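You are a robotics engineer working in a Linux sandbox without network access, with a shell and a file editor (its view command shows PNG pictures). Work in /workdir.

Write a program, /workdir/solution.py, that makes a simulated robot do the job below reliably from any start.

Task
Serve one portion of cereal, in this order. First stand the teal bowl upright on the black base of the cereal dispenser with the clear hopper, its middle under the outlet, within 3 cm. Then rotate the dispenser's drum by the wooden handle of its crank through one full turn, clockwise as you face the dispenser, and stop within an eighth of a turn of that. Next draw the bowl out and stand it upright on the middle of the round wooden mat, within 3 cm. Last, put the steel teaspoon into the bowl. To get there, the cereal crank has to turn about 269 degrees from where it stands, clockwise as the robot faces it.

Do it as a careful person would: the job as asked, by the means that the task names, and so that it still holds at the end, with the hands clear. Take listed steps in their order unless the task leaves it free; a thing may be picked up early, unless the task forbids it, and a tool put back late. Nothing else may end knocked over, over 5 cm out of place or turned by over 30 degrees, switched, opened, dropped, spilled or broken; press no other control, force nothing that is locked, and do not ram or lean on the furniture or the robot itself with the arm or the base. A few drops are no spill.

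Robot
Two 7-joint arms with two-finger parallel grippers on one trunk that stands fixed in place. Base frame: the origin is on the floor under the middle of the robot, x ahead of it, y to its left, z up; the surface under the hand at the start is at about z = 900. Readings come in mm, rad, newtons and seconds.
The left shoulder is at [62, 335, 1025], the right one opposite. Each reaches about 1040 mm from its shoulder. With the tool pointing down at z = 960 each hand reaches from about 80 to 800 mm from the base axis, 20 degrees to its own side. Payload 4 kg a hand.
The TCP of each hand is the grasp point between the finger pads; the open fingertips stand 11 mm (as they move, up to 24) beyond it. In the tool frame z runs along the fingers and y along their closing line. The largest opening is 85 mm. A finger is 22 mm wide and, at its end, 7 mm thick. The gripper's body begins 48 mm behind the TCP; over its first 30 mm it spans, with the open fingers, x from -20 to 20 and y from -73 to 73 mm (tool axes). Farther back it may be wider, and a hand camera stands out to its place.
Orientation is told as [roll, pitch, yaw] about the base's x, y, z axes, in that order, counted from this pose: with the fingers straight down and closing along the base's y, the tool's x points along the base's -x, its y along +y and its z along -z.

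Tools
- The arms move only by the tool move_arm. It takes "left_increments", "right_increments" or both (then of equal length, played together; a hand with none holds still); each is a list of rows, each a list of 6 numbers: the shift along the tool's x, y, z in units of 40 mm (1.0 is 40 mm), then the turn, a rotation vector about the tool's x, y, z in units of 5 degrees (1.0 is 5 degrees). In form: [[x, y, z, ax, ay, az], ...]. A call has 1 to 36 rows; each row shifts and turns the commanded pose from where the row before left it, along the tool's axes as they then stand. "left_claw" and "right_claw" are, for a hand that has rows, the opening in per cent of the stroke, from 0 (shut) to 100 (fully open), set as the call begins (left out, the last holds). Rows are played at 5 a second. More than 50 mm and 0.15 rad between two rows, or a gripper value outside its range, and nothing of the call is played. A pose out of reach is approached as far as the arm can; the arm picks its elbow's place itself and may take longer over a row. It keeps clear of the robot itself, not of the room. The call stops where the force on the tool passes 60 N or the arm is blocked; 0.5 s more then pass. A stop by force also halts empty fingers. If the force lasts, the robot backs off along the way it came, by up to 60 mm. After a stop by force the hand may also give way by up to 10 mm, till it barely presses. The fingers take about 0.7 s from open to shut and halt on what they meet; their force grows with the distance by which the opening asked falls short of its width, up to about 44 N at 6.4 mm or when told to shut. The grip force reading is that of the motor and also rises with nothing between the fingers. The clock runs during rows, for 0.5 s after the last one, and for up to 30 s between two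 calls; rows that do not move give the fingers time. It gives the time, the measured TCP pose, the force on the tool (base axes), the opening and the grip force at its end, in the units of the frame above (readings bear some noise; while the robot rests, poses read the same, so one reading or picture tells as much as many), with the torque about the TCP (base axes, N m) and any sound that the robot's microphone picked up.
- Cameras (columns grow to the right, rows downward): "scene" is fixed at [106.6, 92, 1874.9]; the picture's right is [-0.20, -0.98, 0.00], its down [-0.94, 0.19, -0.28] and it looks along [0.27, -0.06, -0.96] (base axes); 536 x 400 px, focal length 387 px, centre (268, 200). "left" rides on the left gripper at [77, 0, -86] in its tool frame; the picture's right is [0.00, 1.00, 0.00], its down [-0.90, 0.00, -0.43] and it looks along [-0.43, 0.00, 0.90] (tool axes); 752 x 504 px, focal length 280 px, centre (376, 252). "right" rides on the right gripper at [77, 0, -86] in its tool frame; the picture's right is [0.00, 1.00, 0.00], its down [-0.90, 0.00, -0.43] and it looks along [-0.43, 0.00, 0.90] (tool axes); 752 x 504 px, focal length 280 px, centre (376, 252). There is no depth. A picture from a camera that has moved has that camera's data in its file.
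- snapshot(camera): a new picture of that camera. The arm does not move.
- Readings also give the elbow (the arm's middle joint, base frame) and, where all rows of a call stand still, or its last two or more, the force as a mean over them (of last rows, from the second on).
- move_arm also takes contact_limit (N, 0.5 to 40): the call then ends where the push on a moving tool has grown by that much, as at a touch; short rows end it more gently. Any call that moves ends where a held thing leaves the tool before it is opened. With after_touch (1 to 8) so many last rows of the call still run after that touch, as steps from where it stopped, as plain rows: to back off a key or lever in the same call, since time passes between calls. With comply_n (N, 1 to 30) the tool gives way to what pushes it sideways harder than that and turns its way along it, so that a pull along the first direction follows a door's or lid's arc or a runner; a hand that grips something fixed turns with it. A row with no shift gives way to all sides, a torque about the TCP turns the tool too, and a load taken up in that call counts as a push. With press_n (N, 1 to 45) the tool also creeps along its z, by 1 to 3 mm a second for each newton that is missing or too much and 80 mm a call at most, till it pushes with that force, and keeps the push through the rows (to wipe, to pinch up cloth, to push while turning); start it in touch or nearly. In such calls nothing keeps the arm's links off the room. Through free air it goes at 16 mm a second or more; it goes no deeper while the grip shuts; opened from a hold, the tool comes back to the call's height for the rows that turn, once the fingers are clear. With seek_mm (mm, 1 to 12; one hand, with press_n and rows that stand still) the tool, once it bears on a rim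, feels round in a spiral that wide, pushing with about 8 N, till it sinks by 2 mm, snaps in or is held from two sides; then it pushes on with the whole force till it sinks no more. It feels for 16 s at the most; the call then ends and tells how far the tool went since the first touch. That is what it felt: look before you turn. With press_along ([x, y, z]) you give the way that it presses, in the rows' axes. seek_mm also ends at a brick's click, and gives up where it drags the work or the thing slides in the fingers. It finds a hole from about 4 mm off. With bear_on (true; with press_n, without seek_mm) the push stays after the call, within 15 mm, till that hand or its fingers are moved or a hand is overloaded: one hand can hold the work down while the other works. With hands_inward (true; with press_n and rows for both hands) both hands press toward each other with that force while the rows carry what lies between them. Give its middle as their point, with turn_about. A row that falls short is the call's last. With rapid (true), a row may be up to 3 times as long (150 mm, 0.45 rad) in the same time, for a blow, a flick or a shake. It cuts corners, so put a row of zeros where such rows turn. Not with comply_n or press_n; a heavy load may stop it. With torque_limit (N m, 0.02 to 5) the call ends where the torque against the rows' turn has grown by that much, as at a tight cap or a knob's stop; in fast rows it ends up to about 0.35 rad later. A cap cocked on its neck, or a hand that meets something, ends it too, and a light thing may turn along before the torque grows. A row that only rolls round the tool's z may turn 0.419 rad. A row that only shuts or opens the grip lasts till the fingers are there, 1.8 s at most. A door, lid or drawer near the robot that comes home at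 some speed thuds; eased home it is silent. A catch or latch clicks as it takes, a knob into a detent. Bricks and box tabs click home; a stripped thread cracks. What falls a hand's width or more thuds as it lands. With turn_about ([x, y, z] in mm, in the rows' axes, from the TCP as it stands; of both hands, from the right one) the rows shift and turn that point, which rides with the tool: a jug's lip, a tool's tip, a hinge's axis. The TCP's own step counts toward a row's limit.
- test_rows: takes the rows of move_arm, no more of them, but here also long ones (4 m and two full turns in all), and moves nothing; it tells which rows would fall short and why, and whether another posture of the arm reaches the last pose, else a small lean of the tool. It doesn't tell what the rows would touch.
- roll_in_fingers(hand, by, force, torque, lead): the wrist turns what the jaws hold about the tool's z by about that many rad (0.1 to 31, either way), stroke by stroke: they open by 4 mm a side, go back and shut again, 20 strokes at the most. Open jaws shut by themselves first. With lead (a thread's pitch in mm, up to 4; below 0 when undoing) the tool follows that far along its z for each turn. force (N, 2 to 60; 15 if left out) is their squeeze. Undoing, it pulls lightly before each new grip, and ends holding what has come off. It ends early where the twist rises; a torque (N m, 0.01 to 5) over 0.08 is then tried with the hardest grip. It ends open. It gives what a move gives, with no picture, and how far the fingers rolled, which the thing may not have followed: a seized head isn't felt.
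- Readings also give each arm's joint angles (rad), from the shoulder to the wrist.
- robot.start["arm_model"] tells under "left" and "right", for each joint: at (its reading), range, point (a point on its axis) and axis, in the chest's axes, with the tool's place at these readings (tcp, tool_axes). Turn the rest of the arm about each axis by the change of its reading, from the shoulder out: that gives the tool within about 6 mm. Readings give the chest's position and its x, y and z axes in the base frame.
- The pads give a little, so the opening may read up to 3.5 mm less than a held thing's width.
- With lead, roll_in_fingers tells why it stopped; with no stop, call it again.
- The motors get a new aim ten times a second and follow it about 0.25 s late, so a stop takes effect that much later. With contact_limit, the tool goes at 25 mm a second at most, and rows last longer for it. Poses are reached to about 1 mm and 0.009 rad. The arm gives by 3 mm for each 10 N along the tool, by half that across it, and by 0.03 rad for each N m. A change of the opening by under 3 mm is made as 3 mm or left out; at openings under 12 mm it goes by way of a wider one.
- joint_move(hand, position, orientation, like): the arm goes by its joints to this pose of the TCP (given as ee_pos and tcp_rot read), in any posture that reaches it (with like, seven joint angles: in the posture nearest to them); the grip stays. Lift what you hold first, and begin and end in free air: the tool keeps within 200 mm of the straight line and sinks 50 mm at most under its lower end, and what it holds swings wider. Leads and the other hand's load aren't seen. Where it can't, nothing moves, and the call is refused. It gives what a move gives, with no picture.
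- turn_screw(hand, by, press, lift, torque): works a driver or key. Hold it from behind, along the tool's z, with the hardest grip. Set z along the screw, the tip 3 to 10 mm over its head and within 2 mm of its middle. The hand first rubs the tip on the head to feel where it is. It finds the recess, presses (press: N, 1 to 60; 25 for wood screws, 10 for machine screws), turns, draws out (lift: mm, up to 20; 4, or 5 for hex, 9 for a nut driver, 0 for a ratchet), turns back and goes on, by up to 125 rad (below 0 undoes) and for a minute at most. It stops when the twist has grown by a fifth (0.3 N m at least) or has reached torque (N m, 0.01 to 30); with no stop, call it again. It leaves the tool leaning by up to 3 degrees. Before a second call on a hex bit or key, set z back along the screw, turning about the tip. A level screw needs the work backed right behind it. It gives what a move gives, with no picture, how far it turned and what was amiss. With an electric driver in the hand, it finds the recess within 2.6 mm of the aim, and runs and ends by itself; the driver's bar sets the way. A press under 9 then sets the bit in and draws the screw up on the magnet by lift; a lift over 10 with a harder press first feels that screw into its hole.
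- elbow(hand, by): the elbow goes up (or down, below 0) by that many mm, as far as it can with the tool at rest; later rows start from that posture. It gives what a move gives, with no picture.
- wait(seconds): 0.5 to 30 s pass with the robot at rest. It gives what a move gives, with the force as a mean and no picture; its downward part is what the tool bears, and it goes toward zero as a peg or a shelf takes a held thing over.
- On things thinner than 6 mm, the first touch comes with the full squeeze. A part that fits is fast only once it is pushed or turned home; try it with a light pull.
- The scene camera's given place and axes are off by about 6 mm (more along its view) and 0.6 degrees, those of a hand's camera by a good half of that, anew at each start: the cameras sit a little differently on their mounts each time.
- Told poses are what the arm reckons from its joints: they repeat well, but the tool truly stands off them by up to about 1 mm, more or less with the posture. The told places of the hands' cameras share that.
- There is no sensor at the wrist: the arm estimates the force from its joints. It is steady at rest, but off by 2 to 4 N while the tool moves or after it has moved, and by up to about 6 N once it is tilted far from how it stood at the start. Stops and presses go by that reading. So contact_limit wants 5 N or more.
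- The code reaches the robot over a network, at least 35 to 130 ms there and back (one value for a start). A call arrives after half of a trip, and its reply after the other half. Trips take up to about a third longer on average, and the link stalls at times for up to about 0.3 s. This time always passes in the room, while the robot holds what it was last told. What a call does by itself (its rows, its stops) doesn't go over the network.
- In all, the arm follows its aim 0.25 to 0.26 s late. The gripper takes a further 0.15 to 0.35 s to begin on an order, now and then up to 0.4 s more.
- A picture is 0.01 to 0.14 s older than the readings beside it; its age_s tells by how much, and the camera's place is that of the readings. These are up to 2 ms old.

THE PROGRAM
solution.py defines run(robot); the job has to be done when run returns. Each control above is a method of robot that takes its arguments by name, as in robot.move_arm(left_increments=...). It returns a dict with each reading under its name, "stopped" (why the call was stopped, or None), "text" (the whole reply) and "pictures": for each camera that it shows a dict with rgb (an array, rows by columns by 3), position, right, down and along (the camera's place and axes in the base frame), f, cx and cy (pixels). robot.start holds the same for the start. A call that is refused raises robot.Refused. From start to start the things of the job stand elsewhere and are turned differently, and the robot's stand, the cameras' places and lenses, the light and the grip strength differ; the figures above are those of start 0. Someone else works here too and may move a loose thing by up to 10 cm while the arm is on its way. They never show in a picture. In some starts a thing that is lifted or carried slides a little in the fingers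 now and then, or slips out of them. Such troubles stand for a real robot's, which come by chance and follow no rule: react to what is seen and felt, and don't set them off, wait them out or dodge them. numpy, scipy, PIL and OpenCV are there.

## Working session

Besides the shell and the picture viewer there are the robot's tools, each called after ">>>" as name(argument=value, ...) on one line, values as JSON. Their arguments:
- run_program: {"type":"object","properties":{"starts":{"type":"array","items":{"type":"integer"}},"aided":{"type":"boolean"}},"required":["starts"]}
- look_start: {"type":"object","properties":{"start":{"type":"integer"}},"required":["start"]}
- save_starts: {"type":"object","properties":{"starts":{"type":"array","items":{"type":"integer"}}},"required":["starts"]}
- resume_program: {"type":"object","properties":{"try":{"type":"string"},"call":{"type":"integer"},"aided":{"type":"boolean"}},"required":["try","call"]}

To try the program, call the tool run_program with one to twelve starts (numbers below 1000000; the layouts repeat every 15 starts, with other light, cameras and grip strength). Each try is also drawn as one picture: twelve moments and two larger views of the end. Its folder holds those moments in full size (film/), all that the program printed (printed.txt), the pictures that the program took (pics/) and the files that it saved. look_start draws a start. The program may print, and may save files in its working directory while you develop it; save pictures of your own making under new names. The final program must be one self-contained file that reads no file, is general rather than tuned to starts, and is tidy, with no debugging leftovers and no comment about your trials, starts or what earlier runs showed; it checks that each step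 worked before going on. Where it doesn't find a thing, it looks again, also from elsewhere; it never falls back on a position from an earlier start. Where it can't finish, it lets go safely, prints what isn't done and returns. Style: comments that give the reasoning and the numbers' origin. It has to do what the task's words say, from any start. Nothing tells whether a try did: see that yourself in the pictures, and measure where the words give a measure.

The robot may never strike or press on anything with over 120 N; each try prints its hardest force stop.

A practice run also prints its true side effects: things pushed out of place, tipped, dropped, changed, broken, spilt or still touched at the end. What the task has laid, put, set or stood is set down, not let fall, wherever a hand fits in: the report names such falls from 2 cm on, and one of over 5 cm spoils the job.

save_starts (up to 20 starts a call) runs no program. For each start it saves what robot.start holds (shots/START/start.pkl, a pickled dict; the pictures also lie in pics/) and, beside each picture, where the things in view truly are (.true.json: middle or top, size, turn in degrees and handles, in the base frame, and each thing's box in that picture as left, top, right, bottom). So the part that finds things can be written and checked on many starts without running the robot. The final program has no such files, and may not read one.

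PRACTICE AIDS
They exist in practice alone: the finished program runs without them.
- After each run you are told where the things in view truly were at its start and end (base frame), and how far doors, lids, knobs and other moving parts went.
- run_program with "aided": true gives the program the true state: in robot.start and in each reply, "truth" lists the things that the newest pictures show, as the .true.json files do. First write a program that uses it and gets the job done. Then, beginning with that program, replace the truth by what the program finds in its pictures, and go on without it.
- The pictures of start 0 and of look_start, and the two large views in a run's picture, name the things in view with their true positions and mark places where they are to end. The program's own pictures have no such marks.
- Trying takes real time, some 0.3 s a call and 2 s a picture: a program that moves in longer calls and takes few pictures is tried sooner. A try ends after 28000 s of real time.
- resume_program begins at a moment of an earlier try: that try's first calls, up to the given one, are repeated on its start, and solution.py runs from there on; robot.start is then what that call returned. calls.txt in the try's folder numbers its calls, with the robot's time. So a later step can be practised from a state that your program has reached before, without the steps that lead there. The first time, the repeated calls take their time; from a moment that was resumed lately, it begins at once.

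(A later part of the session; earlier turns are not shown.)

>>> run_program(starts=[90,91,92,93,94,95,96,97,98,99,100,101])

```text
start 90: the program ran to its end; ended at 408 s after 195 calls; force stops 0; side effects: none; picture: runs/015_start90/film.png
truly, at the start (base frame, mm): cereal bowl middle [310.0, 65.0, 930.0], turned 164.0 degrees; spot under the cereal dispenser top [609.0, 20.0, 912.0], turned -90.0 degrees; cereal crank middle [537.0, 2.0, 1063.0], turned to 91.2 degrees (shut 0.0, open 360.0); trivet middle [304.0, 263.0, 905.0], turned -12.0 degrees; teaspoon middle [372.0, -154.0, 903.0], turned -178.0 degrees; crock spigot middle [419.0, -300.0, 1128.0], turned to 0.0 degrees (shut 0.0, open 70.0); sandwich press switch middle [439.0, 270.0, 928.0], turned to -7.0 degrees (shut -7.0, open 7.0); sandwich press plate middle [553.0, 380.0, 993.0], turned to -0.0 degrees (shut 0.0, open 100.0); water crock middle [549.0, -300.0, 1078.0], turned -90.0 degrees; dish brush middle [289.0, -320.0, 920.0], turned 90.0 degrees; sandwich press middle [576.0, 380.0, 934.0], turned -90.0 degrees; cereal dispenser middle [626.0, 20.0, 1080.0], turned -90.0 degrees; sandwich press plug middle [788.0, 350.0, 1050.0], turned -90.0 degrees; water cupboard drawer middle [409.0, -177.0, 771.0], slid to 0.0 (shut 0.0, open 406.0); measuring beaker middle [329.0, 580.0, 948.0], turned 90.0 degrees
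truly, at the end (base frame, mm): cereal bowl middle [293.0, 260.0, 940.0], turned 164.0 degrees; spot under the cereal dispenser top [609.0, 20.0, 912.0], turned -90.0 degrees; cereal crank middle [537.0, 21.0, 1082.0], turned to 358.7 degrees (shut 0.0, open 360.0); trivet middle [304.0, 263.0, 905.0], turned -12.0 degrees; teaspoon middle [291.0, 232.0, 951.0], turned 84.0 degrees; crock spigot middle [419.0, -300.0, 1128.0], turned to 0.0 degrees (shut 0.0, open 70.0); water crock middle [549.0, -300.0, 1078.0], turned -90.0 degrees; dish brush middle [289.0, -320.0, 920.0], turned 90.0 degrees; sandwich press plate middle [553.0, 380.0, 993.0], turned to -0.0 degrees (shut 0.0, open 100.0)
truly, parts that move: cereal crank turns from 0 (shut) to 360 (open) degrees: 91.2 at the start, 90.7 to 358.7 on the way, 358.7 at the end; crock spigot turns from 0 (shut) to 70 (open) degrees: 0 at the start, 0 to 0 on the way, 0 at the end; sandwich press switch turns from -7 (shut) to 7 (open) degrees: -7 at the start, -7 to -7 on the way, -7 at the end; sandwich press plate turns from 0 (shut) to 100 (open) degrees: -0 at the start, -0 to -0 on the way, -0 at the end; water cupboard drawer slides from 0 (shut) to 406 (open) mm: 0 at the start, 0 to 0 on the way, 0 at the end; door-side garden louvre first slat turns from 0 (shut) to 76 (open) degrees: 35 at the start, 35 to 35 on the way, 35 at the end; snack cupboard drawer slides from 0 (shut) to 406 (open) mm: 0 at the start, 0 to 0 on the way, 0 at the end; corner garden louvre crank turns from 0 (shut) to 300 (open) degrees: 140 at the start, 140 to 140 on the way, 140 at the end
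Done.

start 91: the program ran to its end; ended at 618 s after 263 calls; force stops 0; side effects: none; picture: runs/015_start91/film.png
truly, at the start (base frame, mm): cereal bowl middle [272.0, 15.0, 930.0], turned -175.0 degrees; spot under the cereal dispenser top [560.0, -36.0, 912.0], turned -90.0 degrees; cereal crank middle [488.0, -54.0, 1063.0], turned to 91.2 degrees (shut 0.0, open 360.0); trivet middle [288.0, 222.0, 905.0], turned -119.0 degrees; teaspoon middle [337.0, -135.0, 903.0], turned 1.0 degrees; water crock middle [549.0, -300.0, 1078.0], turned -90.0 degrees; sandwich press switch middle [439.0, 270.0, 928.0], turned to -7.0 degrees (shut -7.0, open 7.0); cereal dispenser middle [578.0, -36.0, 1080.0], turned -90.0 degrees; dish brush middle [240.0, -376.0, 920.0], turned 90.0 degrees; sandwich press plate middle [553.0, 380.0, 993.0], turned to -0.0 degrees (shut 0.0, open 100.0); sandwich press middle [576.0, 380.0, 934.0], turned -90.0 degrees; water cupboard drawer middle [409.0, -177.0, 771.0], slid to 0.0 (shut 0.0, open 406.0)
truly, at the end (base frame, mm): cereal bowl middle [284.0, 218.0, 940.0], turned -179.0 degrees; spot under the cereal dispenser top [560.0, -36.0, 912.0], turned -90.0 degrees; cereal crank middle [488.0, -35.0, 1082.0], turned to 357.9 degrees (shut 0.0, open 360.0); trivet middle [288.0, 222.0, 905.0], turned -119.0 degrees; teaspoon middle [284.0, 192.0, 951.0], turned 92.0 degrees; crock spigot middle [419.0, -300.0, 1128.0], turned to 0.0 degrees (shut 0.0, open 70.0); water crock middle [549.0, -300.0, 1078.0], turned -90.0 degrees; dish brush middle [240.0, -376.0, 920.0], turned 90.0 degrees; sandwich press switch middle [439.0, 270.0, 928.0], turned to -7.0 degrees (shut -7.0, open 7.0);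 sandwich press plate middle [553.0, 380.0, 993.0], turned to -0.0 degrees (shut 0.0, open 100.0); measuring beaker middle [280.0, 524.0, 948.0], turned 90.0 degrees
truly, parts that move: cereal crank turns from 0 (shut) to 360 (open) degrees: 91.2 at the start, 91 to 357.9 on the way, 357.9 at the end; sandwich press switch turns from -7 (shut) to 7 (open) degrees: -7 at the start, -7 to -7 on the way, -7 at the end; sandwich press plate turns from 0 (shut) to 100 (open) degrees: -0 at the start, -0 to -0 on the way, -0 at the end; water cupboard drawer slides from 0 (shut) to 406 (open) mm: 0 at the start, 0 to 0 on the way, 0 at the end; door-side garden louvre first slat turns from 0 (shut) to 76 (open) degrees: 35 at the start, 35 to 35 on the way, 35 at the end; crock spigot turns from 0 (shut) to 70 (open) degrees: 0 at the start, 0 to 0 on the way, 0 at the end; door-side garden louvre second slat turns from 0 (shut) to 76 (open) degrees: 35 at the start, 35 to 35 on the way, 35 at the end; corner garden louvre crank turns from 0 (shut) to 300 (open) degrees: 140 at the start, 140 to 140 on the way, 140 at the end
Trying to put the spoon into the bowl: the fingers did not shut on the spoon.
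Done.

start 92: the program ran to its end; ended at 638 s after 275 calls; force stops 0; side effects: none; picture: runs/015_start92/film.png
truly, at the start (base frame, mm): cereal bowl middle [431.0, 20.0, 930.0], turned -113.0 degrees; spot under the cereal dispenser top [698.0, -80.0, 912.0], turned -90.0 degrees; cereal crank middle [626.0, -98.0, 1063.0], turned to 91.2 degrees (shut 0.0, open 360.0); trivet middle [406.0, 315.0, 905.0], turned 179.0 degrees; teaspoon middle [361.0, -224.0, 903.0], turned -14.0 degrees; sandwich press switch middle [539.0, 170.0, 928.0], turned to -7.0 degrees (shut -7.0, open 7.0); dish brush middle [378.0, -420.0, 920.0], turned 90.0 degrees; sandwich press plate middle [653.0, 280.0, 993.0], turned to -0.0 degrees (shut 0.0, open 100.0); water crock middle [649.0, -400.0, 1078.0], turned -90.0 degrees; sandwich press middle [676.0, 280.0, 934.0], turned -90.0 degrees; measuring beaker middle [418.0, 480.0, 948.0], turned 90.0 degrees
truly, at the end (base frame, mm): cereal bowl middle [393.0, 316.0, 940.0], turned -114.0 degrees; spot under the cereal dispenser top [698.0, -80.0, 912.0], turned -90.0 degrees; cereal crank middle [626.0, -80.0, 1082.0], turned to 361.5 degrees (shut 0.0, open 360.0); trivet middle [406.0, 315.0, 905.0], turned 179.0 degrees; teaspoon middle [392.0, 289.0, 952.0], turned 89.0 degrees; crock spigot middle [519.0, -400.0, 1128.0], turned to 0.0 degrees (shut 0.0, open 70.0); dish brush middle [378.0, -420.0, 920.0], turned 90.0 degrees; measuring beaker middle [418.0, 480.0, 948.0], turned 90.0 degrees; water crock middle [649.0, -400.0, 1078.0], turned -90.0 degrees
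truly, parts that move: cereal crank turns from 0 (shut) to 360 (open) degrees: 91.2 at the start, 91.1 to 361.5 on the way, 361.5 at the end; sandwich press switch turns from -7 (shut) to 7 (open) degrees: -7 at the start, -7 to -7 on the way, -7 at the end; sandwich press plate turns from 0 (shut) to 100 (open) degrees: -0 at the start, -0 to -0 on the way, -0 at the end; crock spigot turns from 0 (shut) to 70 (open) degrees: 0 at the start, 0 to 0 on the way, 0 at the end; corner garden louvre crank turns from 0 (shut) to 300 (open) degrees: 140 at the start, 140 to 140 on the way, 140 at the end; water cupboard drawer slides from 0 (shut) to 406 (open) mm: 0 at the start, 0 to 0 on the way, 0 at the end; door-side garden louvre third slat turns from 0 (shut) to 76 (open) degrees: 35 at the start, 35 to 35 on the way, 35 at the end; door-side garden louvre second slat turns from 0 (shut) to 76 (open) degrees: 35 at the start, 35 to 35 on the way, 35 at the end
Trying to put the spoon into the bowl: the left arm was stopped (stopped in row 13 (left hand): the held thing left the tool).
Trying to put the spoon into the bowl: the fingers did not shut on the spoon.
Done.

start 93: the program ran to its end; ended at 480 s after 225 calls; force stops 0; side effects: none; picture: runs/015_start93/film.png
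truly, at the start (base frame, mm): cereal bowl middle [532.0, -49.0, 930.0], turned 93.0 degrees; spot under the cereal dispenser top [742.0, -80.0, 912.0], turned -90.0 degrees; cereal crank middle [670.0, -99.0, 1063.0], turned to 91.2 degrees (shut 0.0, open 360.0); trivet middle [418.0, 142.0, 905.0], turned -64.0 degrees; teaspoon middle [581.0, -233.0, 903.0], turned 160.0 degrees; crock spigot middle [569.0, -400.0, 1128.0], turned to 0.0 degrees (shut 0.0, open 70.0); dish brush middle [422.0, -420.0, 920.0], turned 90.0 degrees; sandwich press switch middle [589.0, 170.0, 928.0], turned to -7.0 degrees (shut -7.0, open 7.0); water crock middle [699.0, -400.0, 1078.0], turned -90.0 degrees; sandwich press plate middle [703.0, 280.0, 993.0], turned to -0.0 degrees (shut 0.0, open 100.0); water cupboard drawer middle [559.0, -278.0, 771.0], slid to 0.0 (shut 0.0, open 406.0)
truly, at the end (base frame, mm): cereal bowl middle [419.0, 141.0, 940.0], turned 112.0 degrees; spot under the cereal dispenser top [742.0, -80.0, 912.0], turned -90.0 degrees; cereal crank middle [670.0, -81.0, 1082.0], turned to 361.4 degrees (shut 0.0, open 360.0); trivet middle [418.0, 142.0, 905.0], turned -64.0 degrees; teaspoon middle [457.0, 104.0, 961.0], turned 131.0 degrees; crock spigot middle [569.0, -400.0, 1128.0], turned to 0.0 degrees (shut 0.0, open 70.0); dish brush middle [422.0, -420.0, 920.0], turned 90.0 degrees; measuring beaker middle [462.0, 480.0, 948.0], turned 90.0 degrees
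truly, parts that move: cereal crank turns from 0 (shut) to 360 (open) degrees: 91.2 at the start, 91.2 to 361.4 on the way, 361.4 at the end; crock spigot turns from 0 (shut) to 70 (open) degrees: 0 at the start, 0 to 0 on the way, 0 at the end; sandwich press switch turns from -7 (shut) to 7 (open) degrees: -7 at the start, -7 to -7 on the way, -7 at the end; sandwich press plate turns from 0 (shut) to 100 (open) degrees: -0 at the start, -0 to -0 on the way, -0 at the end; water cupboard drawer slides from 0 (shut) to 406 (open) mm: 0 at the start, 0 to 0 on the way, 0 at the end; door-side garden louvre second slat turns from 0 (shut) to 76 (open) degrees: 35 at the start, 35 to 35 on the way, 35 at the end; door-side garden louvre first slat turns from 0 (shut) to 76 (open) degrees: 35 at the start, 35 to 35 on the way, 35 at the end; snack cupboard drawer slides from 0 (shut) to 406 (open) mm: 0 at the start, 0 to 0 on the way, 0 at the end
Trying to stand the bowl under the outlet: the bowl is not where it was seen.
Trying to put the spoon into the bowl: the right arm was stopped (stopped in row 9 (right hand): the held thing left the tool).
Done.

start 94: the program ran to its end; ended at 440 s after 205 calls; force stops 0; side effects: none; picture: runs/015_start94/film.png
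truly, at the start (base frame, mm): cereal bowl middle [432.0, -82.0, 930.0], turned -3.0 degrees; spot under the cereal dispenser top [710.0, -84.0, 912.0], turned -90.0 degrees; cereal crank middle [638.0, -103.0, 1063.0], turned to 91.2 degrees (shut 0.0, open 360.0); trivet middle [415.0, 152.0, 905.0], turned -125.0 degrees; teaspoon middle [686.0, -251.0, 903.0], turned 148.0 degrees; sandwich press switch middle [589.0, 120.0, 928.0], turned to -7.0 degrees (shut -7.0, open 7.0); crock spigot middle [569.0, -450.0, 1128.0], turned to 0.0 degrees (shut 0.0, open 70.0); dish brush middle [390.0, -424.0, 920.0], turned 90.0 degrees; sandwich press plate middle [703.0, 230.0, 993.0], turned to -0.0 degrees (shut 0.0, open 100.0); cereal dispenser middle [728.0, -84.0, 1080.0], turned -90.0 degrees
truly, at the end (base frame, mm): cereal bowl middle [412.0, 158.0, 940.0], turned -21.0 degrees; spot under the cereal dispenser top [710.0, -84.0, 912.0], turned -90.0 degrees; cereal crank middle [638.0, -85.0, 1082.0], turned to 363.2 degrees (shut 0.0, open 360.0); trivet middle [415.0, 152.0, 905.0], turned -125.0 degrees; teaspoon middle [415.0, 135.0, 949.0], turned 101.0 degrees; crock spigot middle [569.0, -450.0, 1128.0], turned to 0.0 degrees (shut 0.0, open 70.0); dish brush middle [390.0, -424.0, 920.0], turned 90.0 degrees; measuring beaker middle [430.0, 476.0, 948.0], turned 90.0 degrees
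truly, parts that move: cereal crank turns from 0 (shut) to 360 (open) degrees: 91.2 at the start, 91.2 to 363.2 on the way, 363.2 at the end; sandwich press switch turns from -7 (shut) to 7 (open) degrees: -7 at the start, -7 to -7 on the way, -7 at the end; crock spigot turns from 0 (shut) to 70 (open) degrees: 0 at the start, 0 to 0 on the way, 0 at the end; sandwich press plate turns from 0 (shut) to 100 (open) degrees: -0 at the start, -0 to -0 on the way, -0 at the end; ice maker lid turns from 0 (shut) to 88 (open) degrees: -0 at the start, -0 to -0 on the way, -0 at the end; snack cupboard drawer slides from 0 (shut) to 406 (open) mm: 0 at the start, 0 to 0 on the way, 0 at the end; water cupboard drawer slides from 0 (shut) to 406 (open) mm: 0 at the start, 0 to 0 on the way, 0 at the end; door-side garden louvre first slat turns from 0 (shut) to 76 (open) degrees: 35 at the start, 35 to 35 on the way, 35 at the end
Done.

start 95: the program ran to its end; ended at 602 s after 258 calls; force stops 0; side effects: none; picture: runs/015_start95/film.png
truly, at the start (base frame, mm): cereal bowl middle [285.0, 70.0, 930.0], turned -122.0 degrees; spot under the cereal dispenser top [597.0, -80.0, 912.0], turned -90.0 degrees; cereal crank middle [525.0, -99.0, 1063.0], turned to 91.2 degrees (shut 0.0, open 360.0); trivet middle [281.0, 315.0, 905.0], turned -67.0 degrees; teaspoon middle [240.0, -193.0, 903.0], turned 58.0 degrees; crock spigot middle [419.0, -400.0, 1128.0], turned to 0.0 degrees (shut 0.0, open 70.0); sandwich press switch middle [439.0, 170.0, 928.0], turned to -7.0 degrees (shut -7.0, open 7.0); sandwich press plate middle [553.0, 280.0, 993.0], turned to -0.0 degrees (shut 0.0, open 100.0); cereal dispenser middle [615.0, -80.0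, 1080.0], turned -90.0 degrees; water crock middle [549.0, -400.0, 1078.0], turned -90.0 degrees; dish brush middle [277.0, -420.0, 920.0], turned 90.0 degrees; sandwich press middle [576.0, 280.0, 934.0], turned -90.0 degrees; measuring beaker middle [317.0, 480.0, 948.0], turned 90.0 degrees; water cupboard drawer middle [409.0, -278.0, 771.0], slid to 0.0 (shut 0.0, open 406.0); snack cupboard drawer middle [409.0, 327.0, 771.0], slid to 0.0 (shut 0.0, open 406.0)
truly, at the end (base frame, mm): cereal bowl middle [280.0, 315.0, 940.0], turned -103.0 degrees; spot under the cereal dispenser top [597.0, -80.0, 912.0], turned -90.0 degrees; cereal crank middle [525.0, -80.0, 1082.0], turned to 359.1 degrees (shut 0.0, open 360.0); trivet middle [281.0, 315.0, 905.0], turned -67.0 degrees; teaspoon middle [282.0, 292.0, 951.0], turned 90.0 degrees; crock spigot middle [419.0, -400.0, 1128.0], turned to 0.0 degrees (shut 0.0, open 70.0); water crock middle [549.0, -400.0, 1078.0], turned -90.0 degrees; sandwich press plate middle [553.0, 280.0, 993.0], turned to -0.0 degrees (shut 0.0, open 100.0); dish brush middle [277.0, -420.0, 920.0], turned 90.0 degrees; measuring beaker middle [317.0, 480.0, 948.0], turned 90.0 degrees; sandwich press switch middle [439.0, 170.0, 928.0], turned to -7.0 degrees (shut -7.0, open 7.0); door-side garden louvre crank middle [729.0, -257.0, 1418.0], turned to 140.0 degrees (shut 0.0, open 300.0)
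truly, parts that move: cereal crank turns from 0 (shut) to 360 (open) degrees: 91.2 at the start, 91.2 to 359.1 on the way, 359.1 at the end; crock spigot turns from 0 (shut) to 70 (open) degrees: 0 at the start, 0 to 0 on the way, 0 at the end; sandwich press switch turns from -7 (shut) to 7 (open) degrees: -7 at the start, -7 to -7 on the way, -7 at the end; sandwich press plate turns from 0 (shut) to 100 (open) degrees: -0 at the start, -0 to -0 on the way, -0 at the end; water cupboard drawer slides from 0 (shut) to 406 (open) mm: 0 at the start, 0 to 0 on the way, 0 at the end; snack cupboard drawer slides from 0 (shut) to 406 (open) mm: 0 at the start, 0 to 0 on the way, 0 at the end; corner garden louvre crank turns from 0 (shut) to 300 (open) degrees: 140 at the start, 140 to 140 on the way, 140 at the end; door-side garden louvre second slat turns from 0 (shut) to 76 (open) degrees: 35 at the start, 35 to 35 on the way, 35 at the end
Trying to put the spoon into the bowl: the left arm was stopped (stopped in row 12 (left hand): the held thing left the tool).
Done.

start 96: the program ran to its end; ended at 670 s after 263 calls; force stops 0; side effects: none; picture: runs/015_start96/film.png
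truly, at the start (base frame, mm): cereal bowl middle [576.0, 21.0, 930.0], turned -47.0 degrees; spot under the cereal dispenser top [783.0, -151.0, 912.0], turned -135.0 degrees; cereal crank middle [719.0, -113.0, 1063.0], turned to 91.2 degrees (shut 0.0, open 360.0); trivet middle [711.0, 136.0, 905.0], turned -39.0 degrees; teaspoon middle [517.0, -137.0, 903.0], turned 31.0 degrees; crock spigot middle [508.0, -226.0, 1128.0], turned to 0.0 degrees (shut 0.0, open 70.0); dish brush middle [316.0, -165.0, 920.0], turned 45.0 degrees; water crock middle [600.0, -318.0, 1078.0], turned -135.0 degrees
truly, at the end (base frame, mm): cereal bowl middle [711.0, 138.0, 940.0], turned -79.0 degrees; spot under the cereal dispenser top [783.0, -150.0, 912.0], turned -135.0 degrees; cereal crank middle [734.0, -98.0, 1082.0], turned to 354.8 degrees (shut 0.0, open 360.0); trivet middle [711.0, 136.0, 905.0], turned -39.0 degrees; teaspoon middle [689.0, 117.0, 953.0], turned 51.0 degrees; crock spigot middle [508.0, -226.0, 1128.0], turned to 0.0 degrees (shut 0.0, open 70.0); water crock middle [600.0, -318.0, 1078.0], turned -135.0 degrees; dish brush middle [316.0, -165.0, 920.0], turned 45.0 degrees
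truly, parts that move: cereal crank turns from 0 (shut) to 360 (open) degrees: 91.2 at the start, 88.7 to 354.9 on the way, 354.8 at the end; crock spigot turns from 0 (shut) to 70 (open) degrees: 0 at the start, 0 to 0 on the way, 0 at the end; left code dial turns from 0 (shut) to 300 (open) degrees: 0 at the start, 0 to 0 on the way, 0 at the end; sandwich press switch turns from -7 (shut) to 7 (open) degrees: -7 at the start, -7 to -7 on the way, -7 at the end; water cupboard drawer slides from 0 (shut) to 406 (open) mm: 0 at the start, 0 to 0 on the way, 0 at the end; door-side garden louvre crank turns from 0 (shut) to 300 (open) degrees: 140 at the start, 140 to 140 on the way, 140 at the end; sandwich press plate turns from 0 (shut) to 100 (open) degrees: -0 at the start, -0 to -0 on the way, -0 at the end; door-side garden louvre first slat turns from 0 (shut) to 76 (open) degrees: 35 at the start, 35 to 35 on the way, 35 at the end
Trying to put the spoon into the bowl: the spoon is not where it was seen.
Trying to put the spoon into the bowl: the spoon is not where it was seen.
Done.

start 97: the program ran to its end; ended at 578 s after 263 calls; force stops 0; side effects: none; picture: runs/015_start97/film.png
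truly, at the start (base frame, mm): cereal bowl middle [356.0, 48.0, 930.0], turned 0.0 degrees; spot under the cereal dispenser top [660.0, -146.0, 912.0], turned -90.0 degrees; cereal crank middle [588.0, -165.0, 1063.0], turned to 91.2 degrees (shut 0.0, open 360.0); trivet middle [399.0, 274.0, 905.0], turned -78.0 degrees; teaspoon middle [328.0, -206.0, 903.0], turned 79.0 degrees; sandwich press switch middle [539.0, 70.0, 928.0], turned to -7.0 degrees (shut -7.0, open 7.0); sandwich press plate middle [653.0, 180.0, 993.0], turned to -0.0 degrees (shut 0.0, open 100.0); measuring beaker middle [380.0, 414.0, 948.0], turned 90.0 degrees; dish brush middle [340.0, -486.0, 920.0], turned 90.0 degrees; sandwich press middle [676.0, 180.0, 934.0], turned -90.0 degrees; cereal dispenser middle [678.0, -146.0, 1080.0], turned -90.0 degrees
truly, at the end (base frame, mm): cereal bowl middle [391.0, 273.0, 940.0], turned 19.0 degrees; spot under the cereal dispenser top [660.0, -146.0, 912.0], turned -90.0 degrees; cereal crank middle [588.0, -146.0, 1082.0], turned to 360.9 degrees (shut 0.0, open 360.0); trivet middle [399.0, 274.0, 905.0], turned -78.0 degrees; teaspoon middle [386.0, 244.0, 953.0], turned 83.0 degrees; crock spigot middle [519.0, -500.0, 1128.0], turned to 0.0 degrees (shut 0.0, open 70.0); measuring beaker middle [380.0, 414.0, 948.0], turned 90.0 degrees; dish brush middle [340.0, -486.0, 920.0], turned 90.0 degrees; ice maker lid middle [553.0, 600.0, 1146.0], turned to -0.0 degrees (shut 0.0, open 88.0)
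truly, parts that move: cereal crank turns from 0 (shut) to 360 (open) degrees: 91.2 at the start, 91.2 to 361 on the way, 360.9 at the end; sandwich press switch turns from -7 (shut) to 7 (open) degrees: -7 at the start, -7 to -7 on the way, -7 at the end; sandwich press plate turns from 0 (shut) to 100 (open) degrees: -0 at the start, -0 to -0 on the way, -0 at the end; ice maker button slides from 0 (shut) to 4 (open) mm: -0 at the start, -0 to -0 on the way, -0 at the end; ice maker lid turns from 0 (shut) to 88 (open) degrees: -0 at the start, -0 to -0 on the way, -0 at the end; crock spigot turns from 0 (shut) to 70 (open) degrees: 0 at the start, 0 to 0 on the way, 0 at the end; door-side garden louvre second slat turns from 0 (shut) to 76 (open) degrees: 35 at the start, 35 to 35 on the way, 35 at the end; door-side garden louvre first slat turns from 0 (shut) to 76 (open) degrees: 35 at the start, 35 to 35 on the way, 35 at the end
Trying to stand the bowl under the outlet: the bowl is not where it was seen.
Done.

start 98: the program ran to its end; ended at 505 s after 232 calls; force stops 0; side effects: none; picture: runs/015_start98/film.png
truly, at the start (base frame, mm): cereal bowl middle [343.0, -101.0, 930.0], turned -138.0 degrees; spot under the cereal dispenser top [610.0, -158.0, 912.0], turned -90.0 degrees; cereal crank middle [538.0, -176.0, 1063.0], turned to 91.2 degrees (shut 0.0, open 360.0); trivet middle [314.0, 189.0, 905.0], turned 26.0 degrees; teaspoon middle [397.0, -269.0, 903.0], turned -6.0 degrees; sandwich press switch middle [489.0, 120.0, 928.0], turned to -7.0 degrees (shut -7.0, open 7.0); cereal dispenser middle [628.0, -158.0, 1080.0], turned -90.0 degrees; crock spigot middle [469.0, -450.0, 1128.0], turned to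 0.0 degrees (shut 0.0, open 70.0); sandwich press plate middle [603.0, 230.0, 993.0], turned to -0.0 degrees (shut 0.0, open 100.0); sandwich press middle [626.0, 230.0, 934.0], turned -90.0 degrees; dish brush middle [290.0, -498.0, 920.0], turned 90.0 degrees; water crock middle [599.0, -450.0, 1078.0], turned -90.0 degrees; sandwich press plug middle [838.0, 200.0, 1050.0], turned -90.0 degrees
truly, at the end (base frame, mm): cereal bowl middle [314.0, 191.0, 940.0], turned -121.0 degrees; spot under the cereal dispenser top [610.0, -158.0, 912.0], turned -90.0 degrees; cereal crank middle [538.0, -158.0, 1082.0], turned to 360.2 degrees (shut 0.0, open 360.0); trivet middle [314.0, 189.0, 905.0], turned 26.0 degrees; teaspoon middle [319.0, 168.0, 951.0], turned 105.0 degrees; measuring beaker middle [330.0, 402.0, 948.0], turned 90.0 degrees; water crock middle [599.0, -450.0, 1078.0], turned -90.0 degrees; dish brush middle [290.0, -498.0, 920.0], turned 90.0 degrees; sandwich press plate middle [603.0, 230.0, 993.0], turned to -0.0 degrees (shut 0.0, open 100.0); ice maker lid middle [503.0, 650.0, 1146.0], turned to -0.0 degrees (shut 0.0, open 88.0); sandwich press switch middle [489.0, 120.0, 928.0], turned to -7.0 degrees (shut -7.0, open 7.0)
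truly, parts that move: cereal crank turns from 0 (shut) to 360 (open) degrees: 91.2 at the start, 91.2 to 360.2 on the way, 360.2 at the end; sandwich press switch turns from -7 (shut) to 7 (open) degrees: -7 at the start, -7 to -7 on the way, -7 at the end; crock spigot turns from 0 (shut) to 70 (open) degrees: 0 at the start, 0 to 0 on the way, 0 at the end; sandwich press plate turns from 0 (shut) to 100 (open) degrees: -0 at the start, -0 to -0 on the way, -0 at the end; ice maker lid turns from 0 (shut) to 88 (open) degrees: -0 at the start, -0 to -0 on the way, -0 at the end; ice maker button slides from 0 (shut) to 4 (open) mm: -0 at the start, -0 to -0 on the way, -0 at the end; corner garden louvre crank turns from 0 (shut) to 300 (open) degrees: 140 at the start, 140 to 140 on the way, 140 at the end; door-side garden louvre third slat turns from 0 (shut) to 76 (open) degrees: 35 at the start, 35 to 35 on the way, 35 at the end
Done.

start 99: the program ran to its end; ended at 606 s after 290 calls; force stops 0; side effects: none; picture: runs/015_start99/film.png
truly, at the start (base frame, mm): cereal bowl middle [387.0, -85.0, 930.0], turned -81.0 degrees; spot under the cereal dispenser top [630.0, -80.0, 912.0], turned -90.0 degrees; cereal crank middle [558.0, -99.0, 1063.0], turned to 91.2 degrees (shut 0.0, open 360.0); trivet middle [366.0, 224.0, 905.0], turned 2.0 degrees; teaspoon middle [416.0, -317.0, 903.0], turned 9.0 degrees; sandwich press switch middle [539.0, 170.0, 928.0], turned to -7.0 degrees (shut -7.0, open 7.0); cereal dispenser middle [648.0, -80.0, 1080.0], turned -90.0 degrees; dish brush middle [310.0, -420.0, 920.0], turned 90.0 degrees; water crock middle [649.0, -400.0, 1078.0], turned -90.0 degrees; sandwich press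 plate middle [653.0, 280.0, 993.0], turned to -0.0 degrees (shut 0.0, open 100.0); sandwich press middle [676.0, 280.0, 934.0], turned -90.0 degrees; water cupboard drawer middle [509.0, -278.0, 771.0], slid to 0.0 (shut 0.0, open 406.0)
truly, at the end (base frame, mm): cereal bowl middle [367.0, 222.0, 940.0], turned -91.0 degrees; spot under the cereal dispenser top [630.0, -80.0, 912.0], turned -90.0 degrees; cereal crank middle [558.0, -79.0, 1082.0], turned to 358.4 degrees (shut 0.0, open 360.0); trivet middle [366.0, 224.0, 905.0], turned 2.0 degrees; teaspoon middle [379.0, 200.0, 951.0], turned 115.0 degrees; crock spigot middle [519.0, -400.0, 1128.0], turned to 0.0 degrees (shut 0.0, open 70.0); dish brush middle [310.0, -420.0, 920.0], turned 90.0 degrees; measuring beaker middle [350.0, 480.0, 948.0], turned 90.0 degrees; water crock middle [649.0, -400.0, 1078.0], turned -90.0 degrees
truly, parts that move: cereal crank turns from 0 (shut) to 360 (open) degrees: 91.2 at the start, 91 to 358.4 on the way, 358.4 at the end; sandwich press switch turns from -7 (shut) to 7 (open) degrees: -7 at the start, -7 to -7 on the way, -7 at the end; sandwich press plate turns from 0 (shut) to 100 (open) degrees: -0 at the start, -0 to -0 on the way, -0 at the end; water cupboard drawer slides from 0 (shut) to 406 (open) mm: 0 at the start, 0 to 0 on the way, 0 at the end; crock spigot turns from 0 (shut) to 70 (open) degrees: 0 at the start, 0 to 0 on the way, 0 at the end; door-side garden louvre crank turns from 0 (shut) to 300 (open) degrees: 140 at the start, 140 to 140 on the way, 140 at the end; door-side garden louvre second slat turns from 0 (shut) to 76 (open) degrees: 35 at the start, 35 to 35 on the way, 35 at the end; door-side garden louvre first slat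 turns from 0 (shut) to 76 (open) degrees: 35 at the start, 35 to 35 on the way, 35 at the end
Trying to stand the bowl under the outlet: the bowl stands 21 mm from the outlet and leans 0 degrees.
Done.

start 100: the program ran to its end; ended at 553 s after 254 calls; force stops 0; side effects: none; picture: runs/015_start100/film.png
truly, at the start (base frame, mm): cereal bowl middle [374.0, -9.0, 930.0], turned -179.0 degrees; spot under the cereal dispenser top [610.0, -73.0, 912.0], turned -90.0 degrees; cereal crank middle [538.0, -91.0, 1063.0], turned to 91.2 degrees (shut 0.0, open 360.0); trivet middle [336.0, 280.0, 905.0], turned 80.0 degrees; teaspoon middle [437.0, -234.0, 903.0], turned 36.0 degrees; crock spigot middle [469.0, -450.0, 1128.0], turned to 0.0 degrees (shut 0.0, open 70.0); sandwich press switch middle [489.0, 120.0, 928.0], turned to -7.0 degrees (shut -7.0, open 7.0); cereal dispenser middle [628.0, -73.0, 1080.0], turned -90.0 degrees; sandwich press plate middle [603.0, 230.0, 993.0], turned to -0.0 degrees (shut 0.0, open 100.0); dish brush middle [290.0, -413.0, 920.0], turned 90.0 degrees; water crock middle [599.0, -450.0, 1078.0], turned -90.0 degrees; sandwich press middle [626.0, 230.0, 934.0], turned -90.0 degrees; water cupboard drawer middle [459.0, -327.0, 771.0], slid to 0.0 (shut 0.0, open 406.0); measuring beaker middle [330.0, 487.0, 948.0], turned 90.0 degrees; snack cupboard drawer middle [459.0, 278.0, 771.0], slid to 0.0 (shut 0.0, open 406.0)
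truly, at the end (base frame, mm): cereal bowl middle [336.0, 279.0, 940.0], turned -172.0 degrees; spot under the cereal dispenser top [610.0, -72.0, 912.0], turned -90.0 degrees; cereal crank middle [538.0, -71.0, 1082.0], turned to 355.6 degrees (shut 0.0, open 360.0); trivet middle [336.0, 280.0, 905.0], turned 80.0 degrees; teaspoon middle [334.0, 248.0, 953.0], turned 84.0 degrees; crock spigot middle [469.0, -450.0, 1128.0], turned to 0.0 degrees (shut 0.0, open 70.0); dish brush middle [290.0, -413.0, 920.0], turned 90.0 degrees; water crock middle [599.0, -450.0, 1078.0], turned -90.0 degrees; sandwich press plate middle [603.0, 230.0, 993.0], turned to -0.0 degrees (shut 0.0, open 100.0); sandwich press switch middle [489.0, 120.0, 928.0], turned to -7.0 degrees (shut -7.0, open 7.0)
truly, parts that move: cereal crank turns from 0 (shut) to 360 (open) degrees: 91.2 at the start, 90.6 to 355.6 on the way, 355.6 at the end; crock spigot turns from 0 (shut) to 70 (open) degrees: 0 at the start, 0 to 0 on the way, 0 at the end; sandwich press switch turns from -7 (shut) to 7 (open) degrees: -7 at the start, -7 to -7 on the way, -7 at the end; sandwich press plate turns from 0 (shut) to 100 (open) degrees: -0 at the start, -0 to -0 on the way, -0 at the end; water cupboard drawer slides from 0 (shut) to 406 (open) mm: 0 at the start, 0 to 0 on the way, 0 at the end; snack cupboard drawer slides from 0 (shut) to 406 (open) mm: 0 at the start, 0 to 0 on the way, 0 at the end; ice maker lid turns from 0 (shut) to 88 (open) degrees: -0 at the start, -0 to -0 on the way, -0 at the end; ice maker button slides from 0 (shut) to 4 (open) mm: -0 at the start, -0 to -0 on the way, -0 at the end
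Trying to put the spoon into the bowl: the spoon lay awkwardly and had to be laid in the open first.
Done.

start 101: the program ran to its end; ended at 561 s after 250 calls; force stops 0; side effects: none; picture: runs/015_start101/film.png
truly, at the start (base frame, mm): cereal bowl middle [501.0, -120.0, 930.0], turned -93.0 degrees; spot under the cereal dispenser top [710.0, -158.0, 912.0], turned -90.0 degrees; cereal crank middle [638.0, -176.0, 1063.0], turned to 91.2 degrees (shut 0.0, open 360.0); trivet middle [421.0, 118.0, 905.0], turned -3.0 degrees; teaspoon middle [370.0, -180.0, 903.0], turned -89.0 degrees; crock spigot middle [569.0, -450.0, 1128.0], turned to 0.0 degrees (shut 0.0, open 70.0); sandwich press switch middle [589.0, 120.0, 928.0], turned to -7.0 degrees (shut -7.0, open 7.0); dish brush middle [390.0, -498.0, 920.0], turned 90.0 degrees; sandwich press plate middle [703.0, 230.0, 993.0], turned to -0.0 degrees (shut 0.0, open 100.0); cereal dispenser middle [728.0, -158.0, 1080.0], turned -90.0 degrees; sandwich press middle [726.0, 230.0, 934.0], turned -90.0 degrees; water crock middle [699.0, -450.0, 1078.0], turned -90.0 degrees; measuring beaker middle [430.0, 402.0, 948.0], turned 90.0 degrees; water cupboard drawer middle [559.0, -327.0, 771.0], slid to 0.0 (shut 0.0, open 406.0)
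truly, at the end (base frame, mm): cereal bowl middle [422.0, 120.0, 940.0], turned -73.0 degrees; spot under the cereal dispenser top [710.0, -158.0, 912.0], turned -90.0 degrees; cereal crank middle [638.0, -157.0, 1082.0], turned to 358.7 degrees (shut 0.0, open 360.0); trivet middle [421.0, 118.0, 905.0], turned -3.0 degrees; teaspoon middle [435.0, 98.0, 950.0], turned 121.0 degrees; crock spigot middle [569.0, -450.0, 1128.0], turned to 0.0 degrees (shut 0.0, open 70.0); measuring beaker middle [430.0, 402.0, 948.0], turned 90.0 degrees; dish brush middle [390.0, -498.0, 920.0], turned 90.0 degrees
truly, parts that move: cereal crank turns from 0 (shut) to 360 (open) degrees: 91.2 at the start, 91.1 to 358.7 on the way, 358.7 at the end; crock spigot turns from 0 (shut) to 70 (open) degrees: 0 at the start, 0 to 0 on the way, 0 at the end; sandwich press switch turns from -7 (shut) to 7 (open) degrees: -7 at the start, -7 to -7 on the way, -7 at the end; sandwich press plate turns from 0 (shut) to 100 (open) degrees: -0 at the start, -0 to -0 on the way, -0 at the end; water cupboard drawer slides from 0 (shut) to 406 (open) mm: 0 at the start, 0 to 0 on the way, 0 at the end; ice maker button slides from 0 (shut) to 4 (open) mm: -0 at the start, -0 to -0 on the way, -0 at the end; snack cupboard drawer slides from 0 (shut) to 406 (open) mm: 0 at the start, 0 to 0 on the way, 0 at the end; ice maker lid turns from 0 (shut) to 88 (open) degrees: -0 at the start, -0 to -0 on the way, -0 at the end
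Trying to put the spoon into the bowl: the right arm was stopped (stopped in row 4 (right hand): the held thing left the tool).
Done.
```

```bash
cd /workdir; for n in 91 92 93 96 99 100; do echo "== $n"; grep -n "candidates\|TROUBLE\|spoon near\|^touch\|^serve\|^check\|^fallen\|^stripe\|^held" runs/015_start$n/log.txt | cut -c1-170 | awk -v n=$n 'n==99 || $0 !~ /held \[/' | tail -22; done
```

```text
== 91
130:check the outlet [551.4 -32.8 911.8] [561.  -33.6 900. ] 10 0.6
241:check the mat's middle [283.5 217.  907.8] [288.2 220.5 910. ] 6 0.5
264:candidates (1.36, [338.0, -136.0], True) (0.71, [403.0, -200.0], True) (0.64, [444.0, -135.0], True)
272:serve left [[-230, -96, -180], [-276, 91, -92]]
274:spoon near 1.6712807142060628 [ 3. -1.] [ 334.5 -135.   900. ]
277:spoon near 1.5754511787781726 [0. 1.] [ 334.5 -136.   900. ]
280:touch -0.3914627352123716
285:TROUBLE the fingers did not shut on the spoon
302:check the mat's middle [284.6 220.6 908. ] [288.2 220.5 910. ] 4 1.5
303:stripe 0.92785215
325:candidates (0.97, [347.0, -222.0], True) (0.76, [406.0, -284.0], True) (0.57, [401.0, -173.0], True)
337:serve left [[-222, -182, -180], [-276, 95, -92]]
339:spoon near 1.2712583362821848 [1. 0.] [ 346.4 -221.8  900. ]
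342:spoon near 1.2487905733823448 [-1.  0.] [ 347.4 -221.8  900. ]
345:touch -0.2914627352123489
376:check the mat's middle [284.5 220.6 907.9] [288.2 220.5 910. ] 4 1.4
377:stripe 0.0
== 92
271:spoon near 1.5409687167842756 [0. 0.] [ 359.2 -223.9  900. ]
274:touch -0.10184708400345244
281:TROUBLE the left arm was stopped (stopped in row 13 (left hand): the held thing left the tool)
296:check the mat's middle [394.2 316.4 909.3] [404.2 314.9 910. ] 10 1.7
297:stripe 0.9757149
319:fallen 0.4441521 [375.   9. 900.] -129.00000000000003
320:candidates (1.33, [379.0, 6.0], True) (0.9, [375.0, 9.0], False) (0.67, [427.0, 98.0], True)
326:serve left [[-324, 79, -130], [-310, 227, -91]]
328:spoon near 1.622433647941067 [-2. -0.] [380.    7.6 900. ]
331:spoon near 1.5709127691842446 [0. 0.] [380.    7.6 900. ]
334:touch -0.3018470840033842
339:TROUBLE the fingers did not shut on the spoon
352:check the mat's middle [392.2 315.5 911.6] [404.2 314.9 910. ] 12 0.4
353:stripe 0.9432197
375:fallen 0.48598817 [359. -89. 900.] -129.00000000000003
376:candidates (1.3, [358.0, -90.0], True) (0.9, [359.0, -89.0], False) (0.7, [419.0, -2.0], True)
382:serve left [[-344, -17, -130], [-311, 226, -91]]
384:spoon near 1.311938149665617 [-2.  0.] [359.3 -88.3 900. ]
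387:spoon near 1.2956689322598767 [0. 0.] [359.3 -88.3 900. ]
390:touch -0.3018470840033842
415:check the mat's middle [392.4 315.3 911.5] [404.2 314.9 910. ] 12 0.3
416:stripe 0.0
== 93
73:TROUBLE the bowl is not where it was seen
165:check the outlet [737.5 -78.5 910.6] [743.1 -80.4 900. ] 6 1.5
274:check the mat's middle [418.8 141.7 907. ] [417.5 140.9 910. ] 2 0.4
297:candidates (0.86, [584.0, -234.0], True) (0.65, [588.0, 369.0], True) (0.62, [507.0, -263.0], True)
307:serve right [[-155, -156, -20], [-210, -156, -20], [-211, 98, -48]]
309:spoon near 1.352765601551357 [ 0. -1.] [ 583.3 -234.9  900. ]
312:spoon near 1.2780176979374944 [-1.  -4.4] [ 581.7 -236.2  900. ]
315:touch -0.4018941455379945
327:TROUBLE the right arm was stopped (stopped in row 9 (right hand): the held thing left the tool)
345:check the mat's middle [419.5 142.5 909.2] [417.5 140.9 910. ] 3 1.0
346:stripe 0.4851329
== 96
123:check the outlet [ 778.8 -144.4  913.2] [ 783.8 -150.2  900. ] 8 1.9
226:check the mat's middle [711.6 136.8 910.3] [711.9 135.4 910. ] 1 0.3
249:candidates (0.93, [516.0, -139.0], True) (0.56, [560.0, -62.0], True)
259:serve left [[-199, -190, -105], [-250, -18, -88]]
261:spoon near 1.1898289763671843 [42.  -3.4] [ 479.2 -158.7  900. ]
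262:TROUBLE the spoon is not where it was seen
280:check the mat's middle [713.2 136.8 910.9] [711.9 135.4 910. ] 2 1.5
281:stripe 0.99962294
303:candidates (0.61, [547.0, -65.0], True) (0.49, [515.0, -140.0], True)
309:serve left [[-233, -106, 140], [-250, -17, 272]]
311:spoon near 0.6169184698369538 [  2.  -22.8] [556.4 -63.  900. ]
312:TROUBLE the spoon is not where it was seen
324:check the mat's middle [710.3 138.5 913.1] [711.9 135.4 910. ] 3 0.8
325:stripe 0.7313992
347:candidates (0.5, [512.0, -145.0], True) (0.29, [553.0, -63.0], True)
357:serve left [[-198, -197, -110], [-250, -18, -87]]
359:spoon near 1.2837727343802452 [-5.8 -8.7] [ 515.5 -139.4  900. ]
362:spoon near 1.2050671696069695 [-4.  0.] [ 519.  -137.5  900. ]
365:touch -0.10842814351167362
393:check the mat's middle [710.4 138.4 912.6] [711.9 135.4 910. ] 3 0.7
394:stripe 0.0
== 99
81:held [448.4 -75.3 954.9] 15.249660516855876
90:held [618.4 -76.2 957.6] 16.503253070396042
128:check the outlet [650.  -89.  912.2] [631.3 -79.1 900. ] 21 0.4
129:TROUBLE the bowl stands 21 mm from the outlet and leans 0 degrees
180:held [641.1 -92.3 953.2] 13.883159753551316
188:held [618.9 -87.3 957.5] 16.23461907273545
225:check the outlet [625.2 -82.4 912.1] [631.5 -80.6 900. ] 7 1.0
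307:held [616.1 -80.8 956. ] 16.478781687857165
311:held [448.  -82.4 957.4] 16.526868742376205
319:held [367.5 222.3 948.7] 2.076387341498236
337:check the mat's middle [367.9 221.7 907.1] [366.8 223.3 910. ] 2 0.4
360:candidates (1.16, [417.0, -316.0], True) (0.65, [521.0, -321.0], True) (0.46, [523.0, 384.0], True)
370:serve right [[-218, -241, -175], [-260, -121, -175], [-194, 146, -64]]
372:spoon near 1.7491564980736445 [ 4.2 -4.7] [ 412.9 -316.4  900. ]
375:spoon near 1.571244840530829 [-1.  0.] [ 413.8 -316.3  900. ]
378:touch -0.565214103150538
411:check the mat's middle [366.3 222.3 910. ] [366.8 223.3 910. ] 1 1.0
412:stripe 0.0
== 100
121:check the outlet [605.1 -71.5 912.1] [611.5 -72.2 900. ] 6 1.4
237:check the mat's middle [335.8 279.2 908. ] [335.6 280.2 910. ] 1 0.5
260:candidates (1.04, [436.0, -236.0], True) (0.57, [258.0, 406.0], True) (0.52, [469.0, -167.0], True)
267:spoon near 0.9301970972874687 [ 1.  -3.4] [ 434.6 -236.   900. ]
270:spoon near 0.9591437824325959 [-0.  0.] [ 434.6 -236.   900. ]
273:touch -1.3032500161947382
287:TROUBLE the spoon lay awkwardly and had to be laid in the open first
302:check the mat's middle [337.4 280.9 908.4] [335.6 280.2 910. ] 2 1.5
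303:stripe 0.9040793
325:fallen 0.3924101 [ 414. -165.  900.] -147.00000000000003
326:candidates (1.29, [414.0, -170.0], True) (0.9, [414.0, -165.0], False) (0.58, [480.0, -188.0], True)
334:serve left [[-202, -102, -150], [-289, 185, -94]]
336:spoon near 1.4758296500889092 [-3.  -2.4] [ 416.6 -168.2  900. ]
339:spoon near 1.3280891182014247 [ 0. -0.] [ 416.6 -168.2  900. ]
342:touch 0.19674998380526176
368:check the mat's middle [337.4 280.9 908.6] [335.6 280.2 910. ] 2 1.4
369:stripe 0.0
```

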